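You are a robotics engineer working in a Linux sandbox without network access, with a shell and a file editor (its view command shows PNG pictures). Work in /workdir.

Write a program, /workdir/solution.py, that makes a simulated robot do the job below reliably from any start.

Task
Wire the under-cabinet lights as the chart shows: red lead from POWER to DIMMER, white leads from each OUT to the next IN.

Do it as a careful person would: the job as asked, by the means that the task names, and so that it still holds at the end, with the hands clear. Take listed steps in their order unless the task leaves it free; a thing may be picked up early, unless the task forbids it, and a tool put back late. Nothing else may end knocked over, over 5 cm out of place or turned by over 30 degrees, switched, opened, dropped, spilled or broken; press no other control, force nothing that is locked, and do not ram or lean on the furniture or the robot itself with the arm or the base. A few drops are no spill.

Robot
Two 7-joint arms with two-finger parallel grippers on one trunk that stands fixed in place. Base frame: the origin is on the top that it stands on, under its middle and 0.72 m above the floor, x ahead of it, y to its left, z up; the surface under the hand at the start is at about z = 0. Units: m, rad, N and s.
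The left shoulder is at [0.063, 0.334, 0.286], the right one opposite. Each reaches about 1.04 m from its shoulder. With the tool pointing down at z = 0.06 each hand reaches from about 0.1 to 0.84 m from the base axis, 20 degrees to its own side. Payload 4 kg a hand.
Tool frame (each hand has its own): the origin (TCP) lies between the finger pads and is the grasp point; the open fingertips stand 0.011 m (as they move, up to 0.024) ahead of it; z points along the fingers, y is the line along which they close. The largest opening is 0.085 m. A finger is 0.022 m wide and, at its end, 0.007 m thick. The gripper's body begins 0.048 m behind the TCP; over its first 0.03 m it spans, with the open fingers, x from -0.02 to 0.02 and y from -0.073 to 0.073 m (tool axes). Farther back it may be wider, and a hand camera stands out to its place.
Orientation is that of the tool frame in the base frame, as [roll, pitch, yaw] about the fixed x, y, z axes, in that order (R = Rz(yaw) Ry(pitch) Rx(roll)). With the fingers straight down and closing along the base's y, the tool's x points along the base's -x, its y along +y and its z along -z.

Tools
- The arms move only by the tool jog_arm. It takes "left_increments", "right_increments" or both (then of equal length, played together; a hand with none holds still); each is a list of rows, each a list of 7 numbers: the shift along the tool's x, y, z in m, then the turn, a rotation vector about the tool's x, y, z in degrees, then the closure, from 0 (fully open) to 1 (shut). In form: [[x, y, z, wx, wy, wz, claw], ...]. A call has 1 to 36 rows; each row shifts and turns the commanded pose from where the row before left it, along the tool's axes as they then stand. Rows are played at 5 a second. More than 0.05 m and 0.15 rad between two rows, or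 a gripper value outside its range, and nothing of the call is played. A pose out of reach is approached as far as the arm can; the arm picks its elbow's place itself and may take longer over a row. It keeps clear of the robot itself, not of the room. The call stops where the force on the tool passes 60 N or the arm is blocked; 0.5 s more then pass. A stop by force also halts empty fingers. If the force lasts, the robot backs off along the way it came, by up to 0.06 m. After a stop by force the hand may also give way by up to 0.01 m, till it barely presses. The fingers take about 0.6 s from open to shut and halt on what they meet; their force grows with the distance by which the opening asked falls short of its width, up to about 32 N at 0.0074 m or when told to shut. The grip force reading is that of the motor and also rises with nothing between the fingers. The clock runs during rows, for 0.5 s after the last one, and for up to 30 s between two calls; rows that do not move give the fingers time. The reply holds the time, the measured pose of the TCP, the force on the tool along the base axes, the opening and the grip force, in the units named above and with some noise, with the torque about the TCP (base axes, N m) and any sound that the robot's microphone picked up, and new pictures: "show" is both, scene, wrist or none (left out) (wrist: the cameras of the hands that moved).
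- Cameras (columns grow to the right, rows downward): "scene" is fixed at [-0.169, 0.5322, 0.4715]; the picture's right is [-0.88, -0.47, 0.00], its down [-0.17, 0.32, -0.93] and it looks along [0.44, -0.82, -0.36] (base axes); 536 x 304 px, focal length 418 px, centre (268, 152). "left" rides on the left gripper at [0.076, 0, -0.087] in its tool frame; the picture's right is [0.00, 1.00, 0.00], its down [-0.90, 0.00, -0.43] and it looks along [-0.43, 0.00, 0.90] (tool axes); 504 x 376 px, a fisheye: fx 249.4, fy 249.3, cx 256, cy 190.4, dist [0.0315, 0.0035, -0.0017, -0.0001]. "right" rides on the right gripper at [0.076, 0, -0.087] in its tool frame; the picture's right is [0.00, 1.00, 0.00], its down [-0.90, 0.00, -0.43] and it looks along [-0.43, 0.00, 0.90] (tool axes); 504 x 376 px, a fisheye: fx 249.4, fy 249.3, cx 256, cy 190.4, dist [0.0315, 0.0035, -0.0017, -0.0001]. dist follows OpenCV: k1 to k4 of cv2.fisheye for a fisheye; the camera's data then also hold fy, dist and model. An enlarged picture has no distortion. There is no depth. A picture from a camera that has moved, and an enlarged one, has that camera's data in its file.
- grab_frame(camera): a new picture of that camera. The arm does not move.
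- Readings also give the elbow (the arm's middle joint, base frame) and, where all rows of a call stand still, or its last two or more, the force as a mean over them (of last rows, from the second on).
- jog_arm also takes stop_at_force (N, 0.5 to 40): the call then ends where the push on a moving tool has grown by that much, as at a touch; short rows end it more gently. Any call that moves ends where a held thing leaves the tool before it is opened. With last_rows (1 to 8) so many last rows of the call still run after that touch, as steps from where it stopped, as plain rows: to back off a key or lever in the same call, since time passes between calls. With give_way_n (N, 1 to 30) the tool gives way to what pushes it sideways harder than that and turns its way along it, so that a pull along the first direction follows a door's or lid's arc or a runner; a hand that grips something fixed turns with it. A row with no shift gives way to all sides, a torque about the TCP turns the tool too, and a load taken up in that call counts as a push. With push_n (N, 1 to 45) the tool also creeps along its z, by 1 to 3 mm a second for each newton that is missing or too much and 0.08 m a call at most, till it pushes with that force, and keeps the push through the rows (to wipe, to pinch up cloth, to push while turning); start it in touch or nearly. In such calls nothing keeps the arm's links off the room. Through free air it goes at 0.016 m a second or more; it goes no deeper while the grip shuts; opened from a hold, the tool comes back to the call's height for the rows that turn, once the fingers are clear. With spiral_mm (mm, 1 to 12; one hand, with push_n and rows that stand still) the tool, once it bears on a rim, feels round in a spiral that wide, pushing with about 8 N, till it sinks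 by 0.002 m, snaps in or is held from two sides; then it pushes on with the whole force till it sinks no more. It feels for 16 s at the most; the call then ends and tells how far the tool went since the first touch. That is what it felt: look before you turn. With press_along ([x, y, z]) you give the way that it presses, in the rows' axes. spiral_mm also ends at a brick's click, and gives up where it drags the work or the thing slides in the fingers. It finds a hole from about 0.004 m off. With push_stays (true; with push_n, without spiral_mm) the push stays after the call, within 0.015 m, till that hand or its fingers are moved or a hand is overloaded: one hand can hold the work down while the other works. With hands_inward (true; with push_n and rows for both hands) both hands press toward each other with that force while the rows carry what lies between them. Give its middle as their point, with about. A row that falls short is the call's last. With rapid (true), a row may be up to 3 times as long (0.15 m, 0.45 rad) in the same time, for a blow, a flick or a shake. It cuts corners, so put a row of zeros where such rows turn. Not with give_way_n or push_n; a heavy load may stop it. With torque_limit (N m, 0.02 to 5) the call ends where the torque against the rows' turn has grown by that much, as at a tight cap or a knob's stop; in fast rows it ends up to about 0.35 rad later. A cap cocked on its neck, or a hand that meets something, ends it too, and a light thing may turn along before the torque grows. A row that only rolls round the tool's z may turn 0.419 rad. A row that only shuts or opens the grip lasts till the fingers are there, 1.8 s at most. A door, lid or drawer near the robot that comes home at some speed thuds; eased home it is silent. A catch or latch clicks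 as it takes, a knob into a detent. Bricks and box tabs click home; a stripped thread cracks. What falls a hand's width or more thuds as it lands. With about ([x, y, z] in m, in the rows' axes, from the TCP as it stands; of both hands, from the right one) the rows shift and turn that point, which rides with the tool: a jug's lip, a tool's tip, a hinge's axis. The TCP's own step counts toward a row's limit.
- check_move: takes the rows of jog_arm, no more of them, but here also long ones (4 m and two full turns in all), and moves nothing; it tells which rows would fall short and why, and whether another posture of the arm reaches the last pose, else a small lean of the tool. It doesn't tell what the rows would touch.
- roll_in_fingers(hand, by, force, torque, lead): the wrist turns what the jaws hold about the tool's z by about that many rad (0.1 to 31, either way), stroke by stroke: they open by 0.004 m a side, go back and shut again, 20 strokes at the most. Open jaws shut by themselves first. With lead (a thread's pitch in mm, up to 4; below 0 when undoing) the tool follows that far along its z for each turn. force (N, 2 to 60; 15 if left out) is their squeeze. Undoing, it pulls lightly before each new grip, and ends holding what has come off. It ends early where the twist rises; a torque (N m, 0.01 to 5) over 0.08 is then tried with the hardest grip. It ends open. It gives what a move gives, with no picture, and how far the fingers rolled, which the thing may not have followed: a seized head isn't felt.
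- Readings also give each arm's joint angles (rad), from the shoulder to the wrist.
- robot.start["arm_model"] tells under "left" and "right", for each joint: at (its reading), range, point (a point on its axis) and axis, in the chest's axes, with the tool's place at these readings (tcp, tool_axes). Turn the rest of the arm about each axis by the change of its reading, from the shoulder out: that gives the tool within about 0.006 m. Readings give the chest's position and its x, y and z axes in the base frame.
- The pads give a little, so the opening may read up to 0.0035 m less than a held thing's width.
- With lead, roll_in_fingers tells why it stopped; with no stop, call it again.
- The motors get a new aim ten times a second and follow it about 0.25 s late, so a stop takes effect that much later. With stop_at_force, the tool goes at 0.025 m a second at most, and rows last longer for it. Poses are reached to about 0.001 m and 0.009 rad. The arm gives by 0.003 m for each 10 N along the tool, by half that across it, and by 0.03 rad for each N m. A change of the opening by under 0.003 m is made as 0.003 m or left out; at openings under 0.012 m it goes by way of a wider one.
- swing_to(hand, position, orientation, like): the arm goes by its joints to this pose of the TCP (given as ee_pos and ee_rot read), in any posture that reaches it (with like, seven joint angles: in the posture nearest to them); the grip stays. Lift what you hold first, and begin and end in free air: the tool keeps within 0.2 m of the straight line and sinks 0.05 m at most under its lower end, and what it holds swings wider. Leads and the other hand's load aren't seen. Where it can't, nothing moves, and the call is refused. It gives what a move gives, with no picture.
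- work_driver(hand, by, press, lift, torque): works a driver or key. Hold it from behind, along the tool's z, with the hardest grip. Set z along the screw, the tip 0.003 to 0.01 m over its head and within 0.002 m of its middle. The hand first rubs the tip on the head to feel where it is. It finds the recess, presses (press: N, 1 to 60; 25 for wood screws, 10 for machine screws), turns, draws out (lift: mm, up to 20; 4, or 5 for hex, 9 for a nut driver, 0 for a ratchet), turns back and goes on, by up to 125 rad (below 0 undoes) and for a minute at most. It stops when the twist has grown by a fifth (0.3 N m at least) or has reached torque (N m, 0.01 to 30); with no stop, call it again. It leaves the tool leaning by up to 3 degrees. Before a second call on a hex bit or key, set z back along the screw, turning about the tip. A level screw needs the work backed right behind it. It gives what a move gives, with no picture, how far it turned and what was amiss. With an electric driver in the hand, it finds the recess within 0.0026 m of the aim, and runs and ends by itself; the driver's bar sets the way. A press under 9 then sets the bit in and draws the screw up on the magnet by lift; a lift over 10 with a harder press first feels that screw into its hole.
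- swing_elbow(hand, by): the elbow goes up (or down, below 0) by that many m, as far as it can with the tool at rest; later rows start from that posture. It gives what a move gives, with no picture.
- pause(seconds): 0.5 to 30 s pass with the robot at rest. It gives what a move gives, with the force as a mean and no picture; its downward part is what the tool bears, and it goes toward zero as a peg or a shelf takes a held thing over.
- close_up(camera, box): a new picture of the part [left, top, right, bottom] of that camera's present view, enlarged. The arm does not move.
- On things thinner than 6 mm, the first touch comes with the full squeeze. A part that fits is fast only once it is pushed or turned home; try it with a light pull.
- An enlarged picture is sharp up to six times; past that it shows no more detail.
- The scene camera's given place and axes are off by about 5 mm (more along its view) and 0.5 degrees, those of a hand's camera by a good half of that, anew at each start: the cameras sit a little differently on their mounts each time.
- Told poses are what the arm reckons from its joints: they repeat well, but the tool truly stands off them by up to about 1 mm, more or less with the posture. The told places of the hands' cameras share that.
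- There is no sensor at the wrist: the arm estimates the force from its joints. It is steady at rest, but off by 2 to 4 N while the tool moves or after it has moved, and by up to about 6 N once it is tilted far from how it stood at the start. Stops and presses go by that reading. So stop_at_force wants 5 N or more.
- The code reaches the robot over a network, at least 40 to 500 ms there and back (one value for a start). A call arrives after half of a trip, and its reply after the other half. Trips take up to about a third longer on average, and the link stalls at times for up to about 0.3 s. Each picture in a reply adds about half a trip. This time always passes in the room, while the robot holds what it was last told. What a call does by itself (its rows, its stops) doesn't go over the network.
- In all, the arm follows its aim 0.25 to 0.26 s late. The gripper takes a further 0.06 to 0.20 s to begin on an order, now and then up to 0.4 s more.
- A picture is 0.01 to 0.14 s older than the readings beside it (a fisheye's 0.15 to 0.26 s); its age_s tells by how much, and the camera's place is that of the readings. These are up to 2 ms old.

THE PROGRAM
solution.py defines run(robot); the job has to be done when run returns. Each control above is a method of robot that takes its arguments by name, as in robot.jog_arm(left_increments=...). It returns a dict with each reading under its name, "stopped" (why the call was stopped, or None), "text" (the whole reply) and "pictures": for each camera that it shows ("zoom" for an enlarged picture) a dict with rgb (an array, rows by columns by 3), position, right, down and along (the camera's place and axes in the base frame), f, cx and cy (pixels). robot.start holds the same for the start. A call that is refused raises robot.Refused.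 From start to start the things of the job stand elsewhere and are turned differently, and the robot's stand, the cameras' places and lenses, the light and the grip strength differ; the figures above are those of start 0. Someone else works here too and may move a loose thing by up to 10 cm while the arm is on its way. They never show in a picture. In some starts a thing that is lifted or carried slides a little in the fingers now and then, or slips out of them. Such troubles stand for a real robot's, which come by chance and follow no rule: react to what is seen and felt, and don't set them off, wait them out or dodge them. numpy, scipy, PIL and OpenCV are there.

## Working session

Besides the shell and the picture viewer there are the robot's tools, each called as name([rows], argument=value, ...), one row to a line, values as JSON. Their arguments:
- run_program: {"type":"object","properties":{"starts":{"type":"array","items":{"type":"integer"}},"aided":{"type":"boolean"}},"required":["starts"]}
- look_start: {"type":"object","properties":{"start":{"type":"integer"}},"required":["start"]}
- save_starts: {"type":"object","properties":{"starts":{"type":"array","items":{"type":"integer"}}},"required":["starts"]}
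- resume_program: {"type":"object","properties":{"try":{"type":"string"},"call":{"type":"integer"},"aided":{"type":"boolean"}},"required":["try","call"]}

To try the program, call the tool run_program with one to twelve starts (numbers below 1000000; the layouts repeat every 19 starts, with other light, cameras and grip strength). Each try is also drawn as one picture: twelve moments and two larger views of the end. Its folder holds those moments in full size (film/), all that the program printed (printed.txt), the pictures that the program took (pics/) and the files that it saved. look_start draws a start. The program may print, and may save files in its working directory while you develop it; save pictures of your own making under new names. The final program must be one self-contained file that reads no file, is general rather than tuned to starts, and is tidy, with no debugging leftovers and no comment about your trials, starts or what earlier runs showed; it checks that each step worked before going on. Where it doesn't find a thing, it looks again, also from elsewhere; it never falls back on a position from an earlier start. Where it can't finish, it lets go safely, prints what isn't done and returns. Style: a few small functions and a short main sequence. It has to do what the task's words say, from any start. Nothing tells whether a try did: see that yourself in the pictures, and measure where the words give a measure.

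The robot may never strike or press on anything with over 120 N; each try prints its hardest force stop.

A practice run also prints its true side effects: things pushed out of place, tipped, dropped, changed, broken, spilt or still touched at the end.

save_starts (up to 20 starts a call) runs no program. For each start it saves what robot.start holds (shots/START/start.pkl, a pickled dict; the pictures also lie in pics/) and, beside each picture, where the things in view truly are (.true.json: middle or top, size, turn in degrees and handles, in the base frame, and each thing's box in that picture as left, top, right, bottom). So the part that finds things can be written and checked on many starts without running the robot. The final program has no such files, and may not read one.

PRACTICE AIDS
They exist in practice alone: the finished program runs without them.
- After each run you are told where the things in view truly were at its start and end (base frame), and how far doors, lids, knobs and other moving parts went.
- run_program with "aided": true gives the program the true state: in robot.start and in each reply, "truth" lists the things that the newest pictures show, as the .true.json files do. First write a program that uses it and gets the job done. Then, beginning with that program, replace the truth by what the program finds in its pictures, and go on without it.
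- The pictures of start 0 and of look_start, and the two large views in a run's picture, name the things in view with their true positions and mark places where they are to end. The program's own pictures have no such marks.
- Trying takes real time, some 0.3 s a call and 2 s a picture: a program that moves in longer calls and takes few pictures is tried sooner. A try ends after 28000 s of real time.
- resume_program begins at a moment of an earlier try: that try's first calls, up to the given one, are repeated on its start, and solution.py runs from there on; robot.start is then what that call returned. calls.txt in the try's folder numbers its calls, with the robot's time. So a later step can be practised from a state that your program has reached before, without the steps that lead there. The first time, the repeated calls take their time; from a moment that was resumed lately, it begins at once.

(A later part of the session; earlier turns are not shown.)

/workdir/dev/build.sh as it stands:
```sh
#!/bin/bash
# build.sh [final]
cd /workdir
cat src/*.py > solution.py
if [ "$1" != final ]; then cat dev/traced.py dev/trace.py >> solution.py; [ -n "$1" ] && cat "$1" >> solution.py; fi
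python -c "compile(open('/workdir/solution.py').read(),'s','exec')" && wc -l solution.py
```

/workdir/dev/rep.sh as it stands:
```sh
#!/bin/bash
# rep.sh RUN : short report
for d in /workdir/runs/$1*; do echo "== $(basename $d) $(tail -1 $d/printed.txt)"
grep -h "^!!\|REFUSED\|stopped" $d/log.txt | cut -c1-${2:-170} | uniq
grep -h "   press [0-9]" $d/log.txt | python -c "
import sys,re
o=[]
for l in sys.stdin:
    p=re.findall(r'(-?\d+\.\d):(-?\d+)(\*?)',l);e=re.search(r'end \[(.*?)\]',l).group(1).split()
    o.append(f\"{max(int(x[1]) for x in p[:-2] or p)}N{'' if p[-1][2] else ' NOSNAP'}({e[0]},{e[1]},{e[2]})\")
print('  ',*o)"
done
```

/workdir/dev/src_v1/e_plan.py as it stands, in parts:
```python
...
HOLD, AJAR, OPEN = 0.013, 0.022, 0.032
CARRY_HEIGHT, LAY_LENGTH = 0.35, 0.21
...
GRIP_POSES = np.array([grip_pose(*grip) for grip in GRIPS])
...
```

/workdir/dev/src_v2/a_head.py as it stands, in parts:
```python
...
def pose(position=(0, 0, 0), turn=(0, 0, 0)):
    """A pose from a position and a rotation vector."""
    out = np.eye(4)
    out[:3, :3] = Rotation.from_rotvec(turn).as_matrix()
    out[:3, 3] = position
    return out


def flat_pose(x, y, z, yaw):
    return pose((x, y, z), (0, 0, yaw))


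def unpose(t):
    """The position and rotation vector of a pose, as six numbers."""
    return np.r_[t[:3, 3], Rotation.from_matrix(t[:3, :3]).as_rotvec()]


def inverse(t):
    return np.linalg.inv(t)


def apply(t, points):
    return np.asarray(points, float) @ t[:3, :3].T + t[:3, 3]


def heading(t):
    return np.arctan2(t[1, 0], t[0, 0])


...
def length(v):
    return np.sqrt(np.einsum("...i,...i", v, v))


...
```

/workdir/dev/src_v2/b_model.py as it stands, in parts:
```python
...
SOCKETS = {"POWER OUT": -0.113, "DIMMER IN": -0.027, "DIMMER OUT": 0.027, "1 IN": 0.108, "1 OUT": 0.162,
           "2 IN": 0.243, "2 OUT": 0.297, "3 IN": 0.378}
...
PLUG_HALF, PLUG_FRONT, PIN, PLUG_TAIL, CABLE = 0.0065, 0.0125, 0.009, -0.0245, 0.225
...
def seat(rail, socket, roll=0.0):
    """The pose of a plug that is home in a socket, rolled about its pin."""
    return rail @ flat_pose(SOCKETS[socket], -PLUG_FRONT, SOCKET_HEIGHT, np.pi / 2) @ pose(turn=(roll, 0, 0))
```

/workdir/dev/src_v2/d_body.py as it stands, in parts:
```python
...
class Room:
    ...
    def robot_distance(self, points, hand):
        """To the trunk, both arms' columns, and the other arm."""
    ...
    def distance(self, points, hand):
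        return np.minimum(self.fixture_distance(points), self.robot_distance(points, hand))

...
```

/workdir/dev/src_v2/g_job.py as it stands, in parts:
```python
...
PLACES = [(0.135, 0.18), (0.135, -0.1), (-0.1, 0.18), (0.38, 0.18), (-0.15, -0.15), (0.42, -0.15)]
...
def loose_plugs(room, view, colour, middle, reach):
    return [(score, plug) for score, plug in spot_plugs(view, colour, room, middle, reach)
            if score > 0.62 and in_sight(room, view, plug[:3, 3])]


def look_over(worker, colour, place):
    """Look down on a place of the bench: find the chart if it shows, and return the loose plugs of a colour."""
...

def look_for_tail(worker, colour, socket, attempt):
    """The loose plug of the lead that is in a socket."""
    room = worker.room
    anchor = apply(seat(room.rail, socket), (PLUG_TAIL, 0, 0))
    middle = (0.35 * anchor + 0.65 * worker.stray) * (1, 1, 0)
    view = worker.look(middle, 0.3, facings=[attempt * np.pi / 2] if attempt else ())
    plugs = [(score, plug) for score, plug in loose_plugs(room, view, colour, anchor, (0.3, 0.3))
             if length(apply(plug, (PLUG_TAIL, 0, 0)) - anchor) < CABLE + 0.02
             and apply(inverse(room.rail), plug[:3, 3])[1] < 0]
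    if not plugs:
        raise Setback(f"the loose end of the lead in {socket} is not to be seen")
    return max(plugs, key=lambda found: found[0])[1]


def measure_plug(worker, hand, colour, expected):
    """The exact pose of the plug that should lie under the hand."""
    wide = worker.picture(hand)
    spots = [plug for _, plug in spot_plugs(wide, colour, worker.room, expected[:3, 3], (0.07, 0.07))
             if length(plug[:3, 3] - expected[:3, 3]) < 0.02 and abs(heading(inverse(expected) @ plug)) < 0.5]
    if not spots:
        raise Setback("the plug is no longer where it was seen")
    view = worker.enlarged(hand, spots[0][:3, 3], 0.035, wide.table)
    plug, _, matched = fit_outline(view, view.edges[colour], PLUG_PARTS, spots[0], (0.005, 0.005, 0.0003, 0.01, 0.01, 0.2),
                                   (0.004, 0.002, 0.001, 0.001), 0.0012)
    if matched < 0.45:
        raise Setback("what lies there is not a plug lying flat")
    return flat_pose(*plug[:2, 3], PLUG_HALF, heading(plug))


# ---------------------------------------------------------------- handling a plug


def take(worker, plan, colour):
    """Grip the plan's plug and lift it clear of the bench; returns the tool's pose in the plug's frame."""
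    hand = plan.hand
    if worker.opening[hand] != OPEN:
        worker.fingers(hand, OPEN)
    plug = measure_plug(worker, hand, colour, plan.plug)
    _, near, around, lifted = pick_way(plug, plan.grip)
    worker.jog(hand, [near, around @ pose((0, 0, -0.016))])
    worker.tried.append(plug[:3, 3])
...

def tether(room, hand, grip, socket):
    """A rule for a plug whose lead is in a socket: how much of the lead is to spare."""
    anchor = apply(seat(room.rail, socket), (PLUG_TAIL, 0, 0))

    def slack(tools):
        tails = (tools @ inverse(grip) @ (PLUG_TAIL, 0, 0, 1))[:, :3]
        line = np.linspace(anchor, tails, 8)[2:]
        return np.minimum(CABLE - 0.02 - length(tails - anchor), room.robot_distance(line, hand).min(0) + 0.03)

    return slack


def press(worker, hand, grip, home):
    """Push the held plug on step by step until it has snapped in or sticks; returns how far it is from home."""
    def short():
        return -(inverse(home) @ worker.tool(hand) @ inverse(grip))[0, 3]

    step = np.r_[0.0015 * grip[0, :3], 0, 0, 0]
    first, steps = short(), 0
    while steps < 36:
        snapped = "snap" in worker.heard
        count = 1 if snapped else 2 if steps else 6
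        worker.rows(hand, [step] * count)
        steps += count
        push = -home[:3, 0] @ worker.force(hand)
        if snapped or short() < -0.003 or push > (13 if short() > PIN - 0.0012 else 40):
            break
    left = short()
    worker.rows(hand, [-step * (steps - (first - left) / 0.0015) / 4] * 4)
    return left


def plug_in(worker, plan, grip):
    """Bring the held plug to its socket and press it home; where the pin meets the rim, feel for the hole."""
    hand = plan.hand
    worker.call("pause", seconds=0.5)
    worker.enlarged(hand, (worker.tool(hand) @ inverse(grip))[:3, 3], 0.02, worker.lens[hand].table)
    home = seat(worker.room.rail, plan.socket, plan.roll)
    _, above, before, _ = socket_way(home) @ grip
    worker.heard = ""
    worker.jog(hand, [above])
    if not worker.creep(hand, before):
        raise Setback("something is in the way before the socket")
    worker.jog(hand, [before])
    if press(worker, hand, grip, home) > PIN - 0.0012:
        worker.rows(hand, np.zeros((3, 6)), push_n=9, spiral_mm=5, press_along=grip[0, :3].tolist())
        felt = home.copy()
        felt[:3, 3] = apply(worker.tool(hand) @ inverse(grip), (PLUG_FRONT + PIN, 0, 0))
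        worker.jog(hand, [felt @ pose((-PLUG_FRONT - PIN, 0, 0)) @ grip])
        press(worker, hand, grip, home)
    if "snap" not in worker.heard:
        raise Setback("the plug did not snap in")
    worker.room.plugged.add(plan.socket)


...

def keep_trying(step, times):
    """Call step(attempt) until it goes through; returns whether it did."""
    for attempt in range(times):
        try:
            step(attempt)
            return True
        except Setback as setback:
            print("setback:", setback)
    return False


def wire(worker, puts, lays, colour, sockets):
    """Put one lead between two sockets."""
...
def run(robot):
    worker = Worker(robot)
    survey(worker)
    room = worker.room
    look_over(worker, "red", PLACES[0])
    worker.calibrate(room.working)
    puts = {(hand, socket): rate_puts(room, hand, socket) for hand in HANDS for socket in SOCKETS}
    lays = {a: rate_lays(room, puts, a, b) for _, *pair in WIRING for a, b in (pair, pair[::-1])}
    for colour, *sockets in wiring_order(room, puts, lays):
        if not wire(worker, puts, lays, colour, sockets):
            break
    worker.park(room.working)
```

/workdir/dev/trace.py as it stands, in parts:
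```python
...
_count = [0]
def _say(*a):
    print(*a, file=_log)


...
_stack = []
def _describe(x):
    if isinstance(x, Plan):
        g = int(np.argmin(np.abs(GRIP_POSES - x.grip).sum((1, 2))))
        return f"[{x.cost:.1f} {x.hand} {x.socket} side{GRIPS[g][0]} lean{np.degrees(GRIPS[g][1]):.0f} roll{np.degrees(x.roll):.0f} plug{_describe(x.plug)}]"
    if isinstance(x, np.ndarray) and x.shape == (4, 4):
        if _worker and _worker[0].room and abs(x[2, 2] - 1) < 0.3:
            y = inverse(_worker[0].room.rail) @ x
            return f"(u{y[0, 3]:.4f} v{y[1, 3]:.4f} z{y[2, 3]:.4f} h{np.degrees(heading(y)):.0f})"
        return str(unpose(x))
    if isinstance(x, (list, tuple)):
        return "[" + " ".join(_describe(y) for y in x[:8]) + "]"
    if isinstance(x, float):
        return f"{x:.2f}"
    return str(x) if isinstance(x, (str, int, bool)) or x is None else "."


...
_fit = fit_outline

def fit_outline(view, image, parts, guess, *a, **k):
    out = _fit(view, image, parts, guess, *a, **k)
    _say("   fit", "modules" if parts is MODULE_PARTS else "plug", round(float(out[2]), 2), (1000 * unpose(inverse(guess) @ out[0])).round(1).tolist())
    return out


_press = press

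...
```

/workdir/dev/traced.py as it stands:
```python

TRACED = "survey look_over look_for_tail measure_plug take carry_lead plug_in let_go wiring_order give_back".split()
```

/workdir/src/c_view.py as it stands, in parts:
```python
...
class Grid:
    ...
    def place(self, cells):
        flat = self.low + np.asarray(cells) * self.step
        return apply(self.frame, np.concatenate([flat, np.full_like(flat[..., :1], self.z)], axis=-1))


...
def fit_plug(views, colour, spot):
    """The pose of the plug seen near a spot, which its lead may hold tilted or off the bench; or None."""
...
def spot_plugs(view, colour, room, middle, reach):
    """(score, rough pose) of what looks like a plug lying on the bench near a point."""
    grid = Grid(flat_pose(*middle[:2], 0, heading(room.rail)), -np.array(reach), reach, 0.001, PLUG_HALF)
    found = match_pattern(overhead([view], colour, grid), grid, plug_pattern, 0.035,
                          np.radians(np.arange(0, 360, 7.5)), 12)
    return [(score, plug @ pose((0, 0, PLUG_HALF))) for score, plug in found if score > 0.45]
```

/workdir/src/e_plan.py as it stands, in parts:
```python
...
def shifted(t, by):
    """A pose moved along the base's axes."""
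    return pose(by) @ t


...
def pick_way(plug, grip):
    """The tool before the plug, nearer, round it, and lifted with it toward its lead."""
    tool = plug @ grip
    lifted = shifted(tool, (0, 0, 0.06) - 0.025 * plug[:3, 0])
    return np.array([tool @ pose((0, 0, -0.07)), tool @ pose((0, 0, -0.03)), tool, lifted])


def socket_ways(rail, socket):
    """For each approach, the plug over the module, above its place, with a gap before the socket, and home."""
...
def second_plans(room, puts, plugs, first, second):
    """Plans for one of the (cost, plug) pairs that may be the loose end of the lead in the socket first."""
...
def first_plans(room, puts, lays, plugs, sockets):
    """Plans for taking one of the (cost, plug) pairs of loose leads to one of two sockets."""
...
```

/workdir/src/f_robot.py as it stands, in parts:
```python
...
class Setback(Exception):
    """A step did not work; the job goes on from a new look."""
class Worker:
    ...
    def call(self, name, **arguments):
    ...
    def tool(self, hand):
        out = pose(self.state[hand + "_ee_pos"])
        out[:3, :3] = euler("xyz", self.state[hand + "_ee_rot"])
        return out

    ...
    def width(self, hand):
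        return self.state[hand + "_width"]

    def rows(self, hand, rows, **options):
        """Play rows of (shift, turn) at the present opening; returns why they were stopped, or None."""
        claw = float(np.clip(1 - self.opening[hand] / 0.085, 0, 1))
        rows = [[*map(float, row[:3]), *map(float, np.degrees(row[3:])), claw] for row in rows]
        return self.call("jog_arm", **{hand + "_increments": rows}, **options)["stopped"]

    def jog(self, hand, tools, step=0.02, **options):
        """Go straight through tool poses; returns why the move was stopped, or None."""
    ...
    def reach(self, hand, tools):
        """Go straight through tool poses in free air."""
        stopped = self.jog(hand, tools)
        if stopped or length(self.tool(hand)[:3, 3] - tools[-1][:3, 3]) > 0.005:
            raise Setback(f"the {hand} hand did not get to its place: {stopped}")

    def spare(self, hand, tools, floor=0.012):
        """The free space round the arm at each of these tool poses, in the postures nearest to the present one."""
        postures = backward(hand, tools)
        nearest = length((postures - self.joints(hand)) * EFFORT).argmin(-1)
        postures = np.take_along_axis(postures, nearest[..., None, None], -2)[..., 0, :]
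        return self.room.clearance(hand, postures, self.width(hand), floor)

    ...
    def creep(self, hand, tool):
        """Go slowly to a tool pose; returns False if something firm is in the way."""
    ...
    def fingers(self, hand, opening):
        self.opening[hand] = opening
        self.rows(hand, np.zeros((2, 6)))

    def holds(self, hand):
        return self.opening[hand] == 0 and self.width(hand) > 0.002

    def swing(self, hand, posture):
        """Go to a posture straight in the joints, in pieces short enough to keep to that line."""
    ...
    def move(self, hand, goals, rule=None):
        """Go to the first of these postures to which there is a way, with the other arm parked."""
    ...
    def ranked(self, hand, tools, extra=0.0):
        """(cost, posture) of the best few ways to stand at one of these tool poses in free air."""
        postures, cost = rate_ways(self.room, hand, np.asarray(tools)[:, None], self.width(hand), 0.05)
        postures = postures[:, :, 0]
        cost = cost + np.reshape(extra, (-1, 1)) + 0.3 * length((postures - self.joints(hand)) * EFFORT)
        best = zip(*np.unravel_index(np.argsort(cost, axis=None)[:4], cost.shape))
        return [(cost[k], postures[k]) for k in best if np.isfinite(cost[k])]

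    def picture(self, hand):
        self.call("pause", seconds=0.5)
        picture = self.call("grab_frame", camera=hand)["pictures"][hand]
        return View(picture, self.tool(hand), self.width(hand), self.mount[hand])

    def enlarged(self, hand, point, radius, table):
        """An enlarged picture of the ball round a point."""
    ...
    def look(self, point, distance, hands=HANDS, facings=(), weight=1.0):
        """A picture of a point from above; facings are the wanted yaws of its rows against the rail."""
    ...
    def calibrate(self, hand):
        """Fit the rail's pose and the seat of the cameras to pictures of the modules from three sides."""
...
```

```bash
cd /workdir && python - <<'EOF'
p='src/g_job.py';s=open(p).read()
a=s.index('def look_for_tail');b=s.index('def tether')
s=s[:a]+'''def look_for_tail(worker, colour, socket, attempt):
    """(score, pose) of what may be the loose plug of the lead that is in a socket."""
    room = worker.room
    anchor = apply(seat(room.rail, socket), (PLUG_TAIL, 0, 0))
    share = (0.9, 0.9, 0.5)[attempt % 3]
    middle = ((1 - share) * anchor + share * worker.stray) * (1, 1, 0)
    view = worker.look(middle, 0.3, facings=[attempt * np.pi / 2] if attempt else ())
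    return [(score, plug) for score, plug in loose_plugs(room, view, colour, anchor, (0.3, 0.3))
            if length(apply(plug, (PLUG_TAIL, 0, 0)) - anchor) < CABLE + 0.02]


def measure_plug(worker, hand, colour, expected):
    """The exact pose of the plug that should lie under the hand, from two enlarged pictures side by side."""
    wide = worker.picture(hand)
    spots = [plug for _, plug in spot_plugs(wide, colour, worker.room, expected[:3, 3], (0.07, 0.07))
             if length((plug - expected)[:2, 3]) < 0.025 and abs(heading(inverse(expected) @ plug)) < 0.6]
    if not spots:
        raise Setback("the plug is no longer where it was seen")
    views = [worker.enlarged(hand, spots[0][:3, 3], 0.035, wide.table)]
    asides = np.array([wide.tool @ pose((0, y, z)) for z in (0, -0.02) for y in (0.045, -0.045, 0.03, -0.03)])
    worker.reach(hand, [asides[np.argmax(np.minimum(worker.spare(hand, asides), 0.005))]])
    worker.call("pause", seconds=0.5)
    views.append(worker.enlarged(hand, spots[0][:3, 3], 0.035, wide.table))
    worker.reach(hand, [wide.tool])
    plug = fit_plug(views, colour, spots[0])
    if plug is None:
        raise Setback("what lies there is not a plug")
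    return plug


# ---------------------------------------------------------------- handling a plug


def best_plan(worker, planner, plugs):
    """The cheapest plan for one of the (score, pose) pairs; what has failed before counts against a plan."""
    rated = [(6 * (1 - score) + 0.7 * sum(length(plug[:3, 3] - spot) < 0.02 for spot in worker.tried), plug)
             for score, plug in plugs]
    plans = planner(rated) if rated else []
    if not plans:
        raise Setback("no plug is to be seen that a hand can take")
    return min(plans, key=lambda plan: plan.cost + 0.5 * worker.missed.count((plan.hand, plan.grip, plan.socket)))


def line_up(worker, planner, plugs, colour):
    """Bring a hand over a plug, and plan anew until the plug lies as the plan has it."""
    for _ in range(3):
        plan = best_plan(worker, planner, plugs)
        worker.calibrate(plan.hand)
        worker.move(plan.hand, plan.pick[:1])
        if worker.opening[plan.hand] != OPEN:
            worker.fingers(plan.hand, OPEN)
        worker.tried.append(plan.plug[:3, 3])
        planned, plan.plug = plan.plug, measure_plug(worker, plan.hand, colour, plan.plug)
        change = unpose(inverse(planned) @ plan.plug)
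        room_to_grip = worker.spare(plan.hand, pick_way(plan.plug, GRIP_POSES[plan.grip]), 0.008).min()
        if length(change[:3]) < 0.015 and length(change[3:]) < 0.3 and room_to_grip > 0:
            return plan
        plugs = [(1, plan.plug)]
    raise Setback("the plug does not lie so that it can be taken")


def take(worker, plan):
    """Grip the plan's plug and lift it clear of the bench; returns the tool's pose in the plug's frame."""
    hand = plan.hand
    _, near, around, lifted = pick_way(plan.plug, GRIP_POSES[plan.grip])
    worker.reach(hand, [near, around @ pose((0, 0, -0.016))])
    if not worker.creep(hand, around):
        raise Setback("the fingers do not get round the plug")
    worker.fingers(hand, 0)
    grip = inverse(plan.plug) @ worker.tool(hand)
    grip[1, 3] = 0
    check_hold(worker, hand)
    worker.jog(hand, [lifted])
    return grip


def check_hold(worker, hand):
    if not 0.0105 < worker.width(hand) < 0.015:
        raise Setback(f"the fingers are {worker.width(hand)} m apart, so they hold no plug")


def carry_lead(worker, plan):
    """Lift a whole lead by its plug, carry it hanging, and lay it out before the socket."""
    hand, room, grip = plan.hand, worker.room, GRIP_POSES[plan.grip]

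    def hanging(tools):
        plugs = tools @ inverse(grip)
        lead = (plugs @ (-0.07, 0, 0, 1))[:, None, :3] - np.linspace((0, 0, 0.05), (0, 0, 0.24), 5)
        return np.minimum(plugs[:, 2, 3] - CARRY_HEIGHT + 0.04, room.distance(lead, hand).min(1) - 0.015)

    level, tilts = flat_pose(0, 0, 0, heading(plan.plug)), np.linspace(-0.6, 0.6, 5)
    tops = np.array([pose(apply(plan.plug, (-back, 0, 0)) * (1, 1, 0) + (0, 0, CARRY_HEIGHT), (x, y, 0)) @ level @ grip
                     for back in (0.03, 0.1) for x in tilts for y in tilts])
    worker.move(hand, [posture for _, posture in worker.ranked(hand, tops, 30 * np.maximum(-hanging(tops), 0))])
    check_hold(worker, hand)
    worker.move(hand, plan.lay[:1], hanging)
    check_hold(worker, hand)
    worker.stray = (worker.tool(hand) @ inverse(grip))[:3, 3] - 0.04 * room.rail[:3, 1]
    for posture in (*plan.lay[1:], plan.put):
        worker.swing(hand, posture)


'''+s[b:]
a=s.index('def tether');b=s.index('def press')
s=s[:a]+'''def tether(room, plan, socket):
    """A rule for the plan's plug while its lead is in a socket: how much of the lead is to spare."""
    anchor = apply(seat(room.rail, socket), (PLUG_TAIL, 0, 0))

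    def slack(tools):
        tails = (tools @ inverse(GRIP_POSES[plan.grip]) @ (PLUG_TAIL, 0, 0, 1))[:, :3]
        line = np.linspace(anchor, tails, 8)[2:]
        return np.minimum(CABLE - 0.02 - length(tails - anchor), room.robot_distance(line, plan.hand).min(0) + 0.03)

    return slack


'''+s[b:]
a=s.index('def plug_in');b=s.index('def keep_trying')
s=s[:a]+'''def come_before(worker, hand, grip, above, before):
    """Lower the held plug before its socket; returns the grip, corrected if the pin came down on the module."""
    for _ in range(3):
        worker.reach(hand, [above @ grip])
        if worker.creep(hand, before @ grip):
            worker.jog(hand, [before @ grip])
            return grip
        grip = pose((-0.0015, 0, 0)) @ grip
    raise Setback("something is in the way before the socket")


def plug_in(worker, plan, grip):
    """Bring the held plug to its socket and press it home; where the pin meets the rim, feel for the hole."""
    hand = plan.hand
    _, above, before, home = socket_ways(worker.room.rail, plan.socket)[plan.approach]
    check_hold(worker, hand)
    worker.missed.append((hand, plan.grip, plan.socket))
    grip = come_before(worker, hand, grip, above, before)
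    worker.heard = ""
    if press(worker, hand, grip, home) > PIN - 0.0012:
        worker.rows(hand, np.zeros((3, 6)), push_n=9, spiral_mm=5, press_along=grip[0, :3].tolist())
        felt = home.copy()
        felt[:3, 3] = apply(worker.tool(hand) @ inverse(grip), (PLUG_FRONT + PIN, 0, 0))
        worker.jog(hand, [felt @ pose((-PLUG_FRONT - PIN, 0, 0)) @ grip])
        press(worker, hand, grip, home)
    if "snap" not in worker.heard:
        worker.jog(hand, [before @ grip], 0.003)
        raise Setback("the plug did not snap in")
    worker.room.plugged.add(plan.socket)


def let_go(worker, hand):
    """Open the fingers a little and draw them back."""
    worker.fingers(hand, AJAR)
    worker.jog(hand, [worker.tool(hand) @ pose((0, 0, -0.07))])


def give_back(worker, plan, rule):
    """Bring a plug that is still held back to the bench: before the socket if its lead lies there, else to its place."""
    hand, grip = plan.hand, GRIP_POSES[plan.grip]
    hover, _, before, _ = socket_ways(worker.room.rail, plan.socket)[plan.approach] @ grip
    at_socket = length(worker.tool(hand)[:3, 3] - before[:3, 3]) < 0.08
    if worker.holds(hand) and at_socket and len(plan.lay):
        worker.creep(hand, before)
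    elif worker.holds(hand):
        if at_socket:
            worker.jog(hand, [shifted(worker.tool(hand), (0, 0, 0.03)), hover])
        if worker.tool(hand)[2, 3] > 0.06:
            worker.move(hand, plan.pick[-1:], rule)
        worker.creep(hand, shifted(plan.plug, (0, 0, 0.003)) @ grip)
    worker.stray = (worker.tool(hand) @ inverse(grip))[:3, 3]


# ---------------------------------------------------------------- the job


def carry_out(worker, plan, rule=None):
    """Take the plan's plug, carry it to its socket and plug it in; the hand is free afterwards in any case."""
    try:
        grip = take(worker, plan)
        if len(plan.lay):
            carry_lead(worker, plan)
        else:
            worker.move(plan.hand, [plan.put], rule)
        plug_in(worker, plan, grip)
    except Setback:
        give_back(worker, plan, rule)
        raise
    finally:
        let_go(worker, plan.hand)


def plug_first(worker, puts, lays, colour, sockets, attempt):
    """Find a loose lead and put one of its plugs into one of two sockets."""
    room = worker.room
    places = PLACES if worker.stray is None else [tuple(apply(inverse(room.rail), worker.stray)[:2])] + PLACES
    plugs = look_over(worker, colour, places[max(attempt - 1, 0) % len(places)])
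    if worker.stray is not None:
        plugs = [(score + 0.4 * (length((plug[:3, 3] - worker.stray)[:2]) < CABLE + 0.05), plug) for score, plug in plugs]
    carry_out(worker, line_up(worker, lambda rated: first_plans(room, puts, lays, rated, sockets), plugs, colour))


def plug_second(worker, puts, colour, first, second, attempt):
    """Find the loose end of the lead in the first socket and put it into the second."""
    room = worker.room
    plugs = look_for_tail(worker, colour, first, attempt)
    plan = line_up(worker, lambda rated: second_plans(room, puts, rated, first, second), plugs, colour)
    carry_out(worker, plan, tether(room, plan, first))


'''+s[b:]
s=s.replace('''        if not wire(worker, puts, lays, colour, sockets):
            break
''','''        if not wire(worker, puts, lays, colour, sockets):
            break
''')
open(p,'w').write(s)

p='dev/trace.py';s=open(p).read()
s=s.replace('''        g = int(np.argmin(np.abs(GRIP_POSES - x.grip).sum((1, 2))))
''','''        g = x.grip
''').replace("roll{np.degrees(x.roll):.0f}","roll{np.degrees(APPROACHES[x.approach][0]):.0f} gap{APPROACHES[x.approach][1]}")
s=s.replace('''h{np.degrees(heading(y)):.0f})"''','''h{np.degrees(heading(y)):.0f} p{-np.degrees(np.arcsin(y[2, 0])):.0f})"''')
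s=s.replace("def fit_outline(view, image, parts, guess, *a, **k):\n    out = _fit(view, image, parts, guess, *a, **k)","def fit_outline(view, image, parts, guess, *a, **k):\n    out = _fit(view, image, parts, guess, *a, **k)")
s=s.replace('''(1000 * unpose(inverse(guess) @ out[0])).round(1).tolist())
    return out


_press''','''(1000 * unpose(inverse(guess) @ out[0])).round(1).tolist(), "z", round(1000 * out[0][2, 3], 1), "pitch", round(-57.3 * out[0][2, 0], 1))
    return out


_press''')
open(p,'w').write(s)
open('dev/traced.py','w').write('''
TRACED = "survey look_over look_for_tail measure_plug best_plan take carry_lead plug_in let_go wiring_order give_back dress".split()
''')
EOF
grep -n "tried\|stray" src/g_job.py
```

```text
58:    middle = ((1 - share) * anchor + share * worker.stray) * (1, 1, 0)
88:    rated = [(6 * (1 - score) + 0.7 * sum(length(plug[:3, 3] - spot) < 0.02 for spot in worker.tried), plug)
104:        worker.tried.append(plan.plug[:3, 3])
150:    worker.stray = (worker.tool(hand) @ inverse(grip))[:3, 3] - 0.04 * room.rail[:3, 1]
237:    worker.stray = (worker.tool(hand) @ inverse(grip))[:3, 3]
262:    places = PLACES if worker.stray is None else [tuple(apply(inverse(room.rail), worker.stray)[:2])] + PLACES
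264:    if worker.stray is not None:
265:        plugs = [(score + 0.4 * (length((plug[:3, 3] - worker.stray)[:2]) < CABLE + 0.05), plug) for score, plug in plugs]
290:    worker.stray, worker.tried = None, []
```

```bash
cd /workdir && cat > dev/x5.py <<'EOF'

_wire = wire
def wire(worker, puts, lays, colour, sockets):
    ok = _wire(worker, puts, lays, colour, sockets)
    room = worker.room
    u = np.mean([SOCKETS[s] for s in sockets])
    pts = apply(room.rail, [(u + du, v, 0.02) for du in (-0.04, 0, 0.04) for v in (-0.06, -0.1, -0.13)])
    if ok and room.robot_distance(pts, room.working).min() < 0.015:
        _say("MARK", sockets, _count[0])
        _stack.append("loop")
        try:
            p = apply(room.rail, (u, -0.04, 0.015))
            v = worker.look(p, 0.22, [room.working])
        except Setback as e:
            _say("!! loop look", e)
        _stack.pop()
    return ok
EOF
dev/build.sh dev/x5.py
```

```text
1410 solution.py
```

run_program(starts=[4,0,2,18])

```text
start 4: the program ran to its end; ended at 621 s after 385 calls; force stops 0; side effects: undercab red lead is still touched; picture: runs/030_start4/film.png
truly, at the start (base frame, m): red lead middle [0.422, -0.135, 0.003]; red plug middle [0.341, -0.031, 0.007], turned 7.0 degrees; red plug middle [0.503, -0.238, 0.007], turned 23.0 degrees; white lead middle [0.223, 0.147, 0.003]; white plug middle [0.144, 0.251, 0.007], turned 16.0 degrees; white plug middle [0.304, 0.042, 0.007], turned -1.0 degrees; white lead middle [0.282, 0.146, 0.003]; white plug middle [0.209, 0.255, 0.007], turned 12.0 degrees; white plug middle [0.356, 0.037, 0.007], turned -5.0 degrees; white lead middle [0.495, -0.09, 0.003]; white plug middle [0.415, 0.014, 0.007], turned 16.0 degrees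; white plug middle [0.576, -0.194, 0.007], turned -1.0 degrees; wiring chart middle [0.493, 0.14, 0.133], turned -49.0 degrees
truly, at the end (base frame, m): red lead middle [0.051, 0.009, 0.037]; red plug middle [0.059, 0.096, 0.025], turned -73.0 degrees; red plug middle [0.113, 0.028, 0.025], turned -48.0 degrees; white lead middle [0.288, -0.309, 0.013]; white plug middle [0.313, -0.226, 0.025], turned -69.0 degrees; white plug middle [0.363, -0.29, 0.025], turned 128.0 degrees; white lead middle [0.123, -0.097, 0.014]; white plug middle [0.196, -0.078, 0.025], turned -75.0 degrees; white plug middle [0.146, -0.014, 0.025], turned -85.0 degrees; white lead middle [0.212, -0.203, 0.016]; white plug middle [0.229, -0.12, 0.025], turned 170.0 degrees; white plug middle [0.279, -0.184, 0.025], turned 55.0 degrees
setback: the plug did not snap in
END t 620.8 calls 385 plugged 8

start 0: the program ran to its end; ended at 594 s after 349 calls; force stops 0; side effects: undercab red lead is still touched; undercab white1 lead is still touched; picture: runs/030_start0/film.png
truly, at the start (base frame, m): red lead middle [0.319, -0.402, 0.003]; red plug middle [0.299, -0.272, 0.007], turned -22.0 degrees; red plug middle [0.339, -0.532, 0.007], turned -6.0 degrees; white lead middle [0.238, 0.029, 0.003]; white plug middle [0.212, 0.158, 0.007], turned -10.0 degrees; white plug middle [0.264, -0.101, 0.007], turned -27.0 degrees; white lead middle [0.336, -0.031, 0.003]; white plug middle [0.343, 0.1, 0.007], turned -25.0 degrees; white plug middle [0.329, -0.163, 0.007], turned -42.0 degrees; white lead middle [0.372, -0.357, 0.003]; white plug middle [0.343, -0.228, 0.007], turned -9.0 degrees; white plug middle [0.401, -0.485, 0.007], turned -26.0 degrees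; wiring chart middle [0.509, -0.156, 0.133], turned -95.0 degrees
truly, at the end (base frame, m): red lead middle [0.05, -0.028, 0.011]; red plug middle [0.098, 0.043, 0.025], turned -93.0 degrees; red plug middle [0.109, -0.042, 0.025], turned 116.0 degrees; white lead middle [0.08, -0.268, 0.038]; white plug middle [0.144, -0.31, 0.025], turned -82.0 degrees; white plug middle [0.134, -0.23, 0.025], turned -109.0 degrees; white lead middle [0.087, -0.418, 0.011]; white plug middle [0.151, -0.363, 0.025], turned 97.0 degrees; white plug middle [0.161, -0.443, 0.024], turned -94.0 degrees; white lead middle [0.056, -0.159, 0.013]; white plug middle [0.127, -0.176, 0.025], turned -84.0 degrees; white plug middle [0.116, -0.096, 0.025], turned 97.0 degrees
END t 594.2 calls 349 plugged 8

start 2: the program ran to its end; ended at 214 s after 118 calls; force stops 0; side effects: undercab red lead is still touched; picture: runs/030_start2/film.png
truly, at the start (base frame, m): red lead middle [0.3, -0.405, 0.003]; red plug middle [0.299, -0.273, 0.007], turned -30.0 degrees; red plug middle [0.302, -0.536, 0.007], turned -14.0 degrees; white lead middle [0.264, -0.07, 0.003]; white plug middle [0.264, 0.062, 0.007], turned -22.0 degrees; white plug middle [0.264, -0.202, 0.007], turned -39.0 degrees; white lead middle [0.325, -0.038, 0.003]; white plug middle [0.33, 0.094, 0.007], turned -24.0 degrees; white plug middle [0.32, -0.17, 0.007], turned -41.0 degrees; white lead middle [0.347, -0.442, 0.003]; white plug middle [0.351, -0.31, 0.007], turned -23.0 degrees; white plug middle [0.344, -0.573, 0.007], turned -40.0 degrees; wiring chart middle [0.508, -0.227, 0.133], turned -83.0 degrees
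truly, at the end (base frame, m): red lead middle [0.043, -0.024, 0.04]; red plug middle [0.125, -0.086, 0.025], turned 179.0 degrees; red plug middle [0.03, 0.09, 0.016], turned 83.0 degrees; white lead middle [0.264, -0.07, 0.003]; white plug middle [0.264, 0.062, 0.007], turned -22.0 degrees; white plug middle [0.264, -0.202, 0.007], turned -39.0 degrees; white lead middle [0.325, -0.038, 0.003]; white plug middle [0.33, 0.094, 0.007], turned -24.0 degrees; white plug middle [0.32, -0.17, 0.007], turned -41.0 degrees; white lead middle [0.347, -0.442, 0.003]; white plug middle [0.351, -0.31, 0.007], turned -23.0 degrees; white plug middle [0.344, -0.573, 0.007], turned -40.0 degrees
setback: no plug is to be seen that a hand can take
setback: no plug is to be seen that a hand can take
setback: no plug is to be seen that a hand can take
setback: no plug is to be seen that a hand can take
END t 214.0 calls 118 plugged 1

start 18: the program ran to its end; ended at 267 s after 154 calls; force stops 0; side effects: undercab red lead is still touched; picture: runs/030_start18/film.png
truly, at the start (base frame, m): red lead middle [0.319, -0.393, 0.003]; red plug middle [0.293, -0.264, 0.007], turned -19.0 degrees; red plug middle [0.346, -0.522, 0.007], turned -3.0 degrees; white lead middle [0.296, -0.062, 0.003]; white plug middle [0.293, 0.07, 0.007], turned -20.0 degrees; white plug middle [0.3, -0.194, 0.007], turned -37.0 degrees; white lead middle [0.368, 0.002, 0.003]; white plug middle [0.404, 0.129, 0.007], turned -37.0 degrees; white plug middle [0.333, -0.125, 0.007], turned -54.0 degrees; white lead middle [0.364, -0.337, 0.003]; white plug middle [0.339, -0.208, 0.007], turned -11.0 degrees; white plug middle [0.389, -0.467, 0.007], turned -28.0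 degrees; wiring chart middle [0.501, -0.217, 0.133], turned -84.0 degrees
truly, at the end (base frame, m): red lead middle [0.045, -0.025, 0.037]; red plug middle [0.038, -0.142, 0.011], turned 102.0 degrees; red plug middle [0.124, 0.057, 0.025], turned 41.0 degrees; white lead middle [0.296, -0.062, 0.003]; white plug middle [0.293, 0.07, 0.007], turned -20.0 degrees; white plug middle [0.3, -0.194, 0.007], turned -37.0 degrees; white lead middle [0.368, 0.002, 0.003]; white plug middle [0.404, 0.129, 0.007], turned -37.0 degrees; white plug middle [0.333, -0.125, 0.007], turned -54.0 degrees; white lead middle [0.364, -0.337, 0.003]; white plug middle [0.339, -0.208, 0.007], turned -11.0 degrees
setback: no plug is to be seen that a hand can take
setback: no plug is to be seen that a hand can take
setback: no plug is to be seen that a hand can take
setback: no plug is to be seen that a hand can take
END t 267.3 calls 154 plugged 1
```

```bash
cd /workdir; dev/rep.sh 030 | cut -c1-220; grep -h "^>>\|^<<\|^!!\|MARK" runs/030_start2/log.txt | cut -c1-260 | tail -32;  grep -h "^>>\|^<<\|^!!\|MARK" runs/030_start18/log.txt | cut -c1-260 | tail -34
```

```text
== 030_start0 END t 594.2 calls 349 plugged 8
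   21N(-0.,0.1,-0.9) 14N(-0.7,0.4,-0.8) 21N(-1.1,0.1,-0.9) 11N(-0.8,0.7,-1.) 17N(-1.1,-1.2,-0.5) 16N(-0.1,-0.7,-1.) 17N(-0.4,0.2,-0.8) 21N(-0.1,-0.,-0.8)
== 030_start18 END t 267.3 calls 154 plugged 1
!! best_plan no plug is to be seen that a hand can take
   15N(-0.7,-0.7,-1.)
== 030_start2 END t 214.0 calls 118 plugged 1
!! best_plan no plug is to be seen that a hand can take
   32N(-1.5,0.5,-0.5)
== 030_start4 END t 620.8 calls 385 plugged 8
!! plug_in the plug did not snap in
   10N(-1.1,-0.7,-0.6) 39N NOSNAP(-46.8,-0.9,4.8) 7N(-1.,-1.4,-0.5) 19N(-0.3,-0.5,-0.7) 20N(1.,-0.8,-0.9) 11N(-1.2,-0.5,-1.2) 21N(-0.3,-0.5,-0.9) 11N(0.9,-0.3,-0.7) 16N(-1.,-0.5,-0.8)
>> look_for_tail red DIMMER IN 0
<< look_for_tail [[0.95 (u-0.2120 v-0.0940 z0.0064 h158 p-0)]] cpu 0.8
>> best_plan
<< best_plan [1.0 right POWER OUT side1 lean12 roll0 gap0.0045 plug(u-0.2120 v-0.0940 z0.0064 h158 p-0)] cpu 0.0
>> measure_plug right red
<< measure_plug (u-0.2101 v-0.0930 z0.0156 h167 p40) cpu 0.2
>> best_plan
!! best_plan no plug is to be seen that a hand can take
>> look_for_tail red DIMMER IN 1
<< look_for_tail [[0.97 (u-0.2110 v-0.0940 z0.0064 h165 p-0)]] cpu 0.7
>> best_plan
<< best_plan [1.6 right POWER OUT side1 lean12 roll0 gap0.0045 plug(u-0.2110 v-0.0940 z0.0064 h165 p-0)] cpu 0.0
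>> measure_plug right red
<< measure_plug (u-0.2101 v-0.0930 z0.0153 h167 p39) cpu 0.2
>> best_plan
!! best_plan no plug is to be seen that a hand can take
>> look_for_tail red DIMMER IN 2
<< look_for_tail [[0.93 (u-0.2140 v-0.0950 z0.0064 h150 p-0)]] cpu 0.7
>> best_plan
<< best_plan [2.5 right POWER OUT side1 lean12 roll0 gap0.0045 plug(u-0.2140 v-0.0950 z0.0064 h150 p-0)] cpu 0.0
>> measure_plug right red
<< measure_plug (u-0.2107 v-0.0929 z0.0159 h165 p31) cpu 0.2
>> best_plan
!! best_plan no plug is to be seen that a hand can take
>> look_for_tail red DIMMER IN 3
<< look_for_tail [[0.93 (u-0.2120 v-0.0960 z0.0064 h150 p-0)]] cpu 0.7
>> best_plan
<< best_plan [3.2 right POWER OUT side1 lean12 roll0 gap0.0045 plug(u-0.2120 v-0.0960 z0.0064 h150 p-0)] cpu 0.0
>> measure_plug right red
<< measure_plug (u-0.2107 v-0.0928 z0.0158 h165 p31) cpu 0.2
>> best_plan
!! best_plan no plug is to be seen that a hand can take
>> best_plan
<< best_plan [1.3 left DIMMER IN side1 lean0 roll0 gap0.0045 plug(u0.0760 v-0.1220 z0.0065 h-0 p-0)] cpu 0.0
>> measure_plug left red
<< measure_plug (u0.0754 v-0.1220 z0.0105 h5 p23) cpu 0.2
>> best_plan
!! best_plan no plug is to be seen that a hand can take
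>> look_for_tail red POWER OUT 1
<< look_for_tail [[0.94 (u0.0780 v-0.1200 z0.0065 h-0 p-0)]] cpu 0.7
>> best_plan
<< best_plan [1.5 left DIMMER IN side1 lean0 roll0 gap0.0045 plug(u0.0780 v-0.1200 z0.0065 h-0 p-0)] cpu 0.0
>> measure_plug left red
<< measure_plug (u0.0752 v-0.1221 z0.0104 h5 p23) cpu 0.2
>> best_plan
!! best_plan no plug is to be seen that a hand can take
>> look_for_tail red POWER OUT 2
<< look_for_tail [[0.86 (u0.0780 v-0.1230 z0.0065 h15 p-0)]] cpu 0.7
>> best_plan
<< best_plan [2.7 left DIMMER IN side1 lean0 roll0 gap0.0045 plug(u0.0780 v-0.1230 z0.0065 h15 p-0)] cpu 0.0
>> measure_plug left red
<< measure_plug (u0.0753 v-0.1223 z0.0106 h5 p14) cpu 0.2
>> best_plan
<< best_plan [2.8 left DIMMER IN side1 lean-15 roll15 gap0.0045 plug(u0.0753 v-0.1223 z0.0106 h5 p14)] cpu 0.0
>> measure_plug left red
<< measure_plug (u0.0749 v-0.1221 z0.0106 h6 p30) cpu 0.2
>> best_plan
!! best_plan no plug is to be seen that a hand can take
>> look_for_tail red POWER OUT 3
<< look_for_tail [[0.91 (u0.0760 v-0.1220 z0.0065 h-0 p-0)]] cpu 0.7
>> best_plan
<< best_plan [3.8 left DIMMER IN side1 lean0 roll0 gap0.0045 plug(u0.0760 v-0.1220 z0.0065 h-0 p-0)] cpu 0.0
>> measure_plug left red
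<< measure_plug (u0.0751 v-0.1219 z0.0098 h5 p23) cpu 0.2
>> best_plan
!! best_plan no plug is to be seen that a hand can take
```

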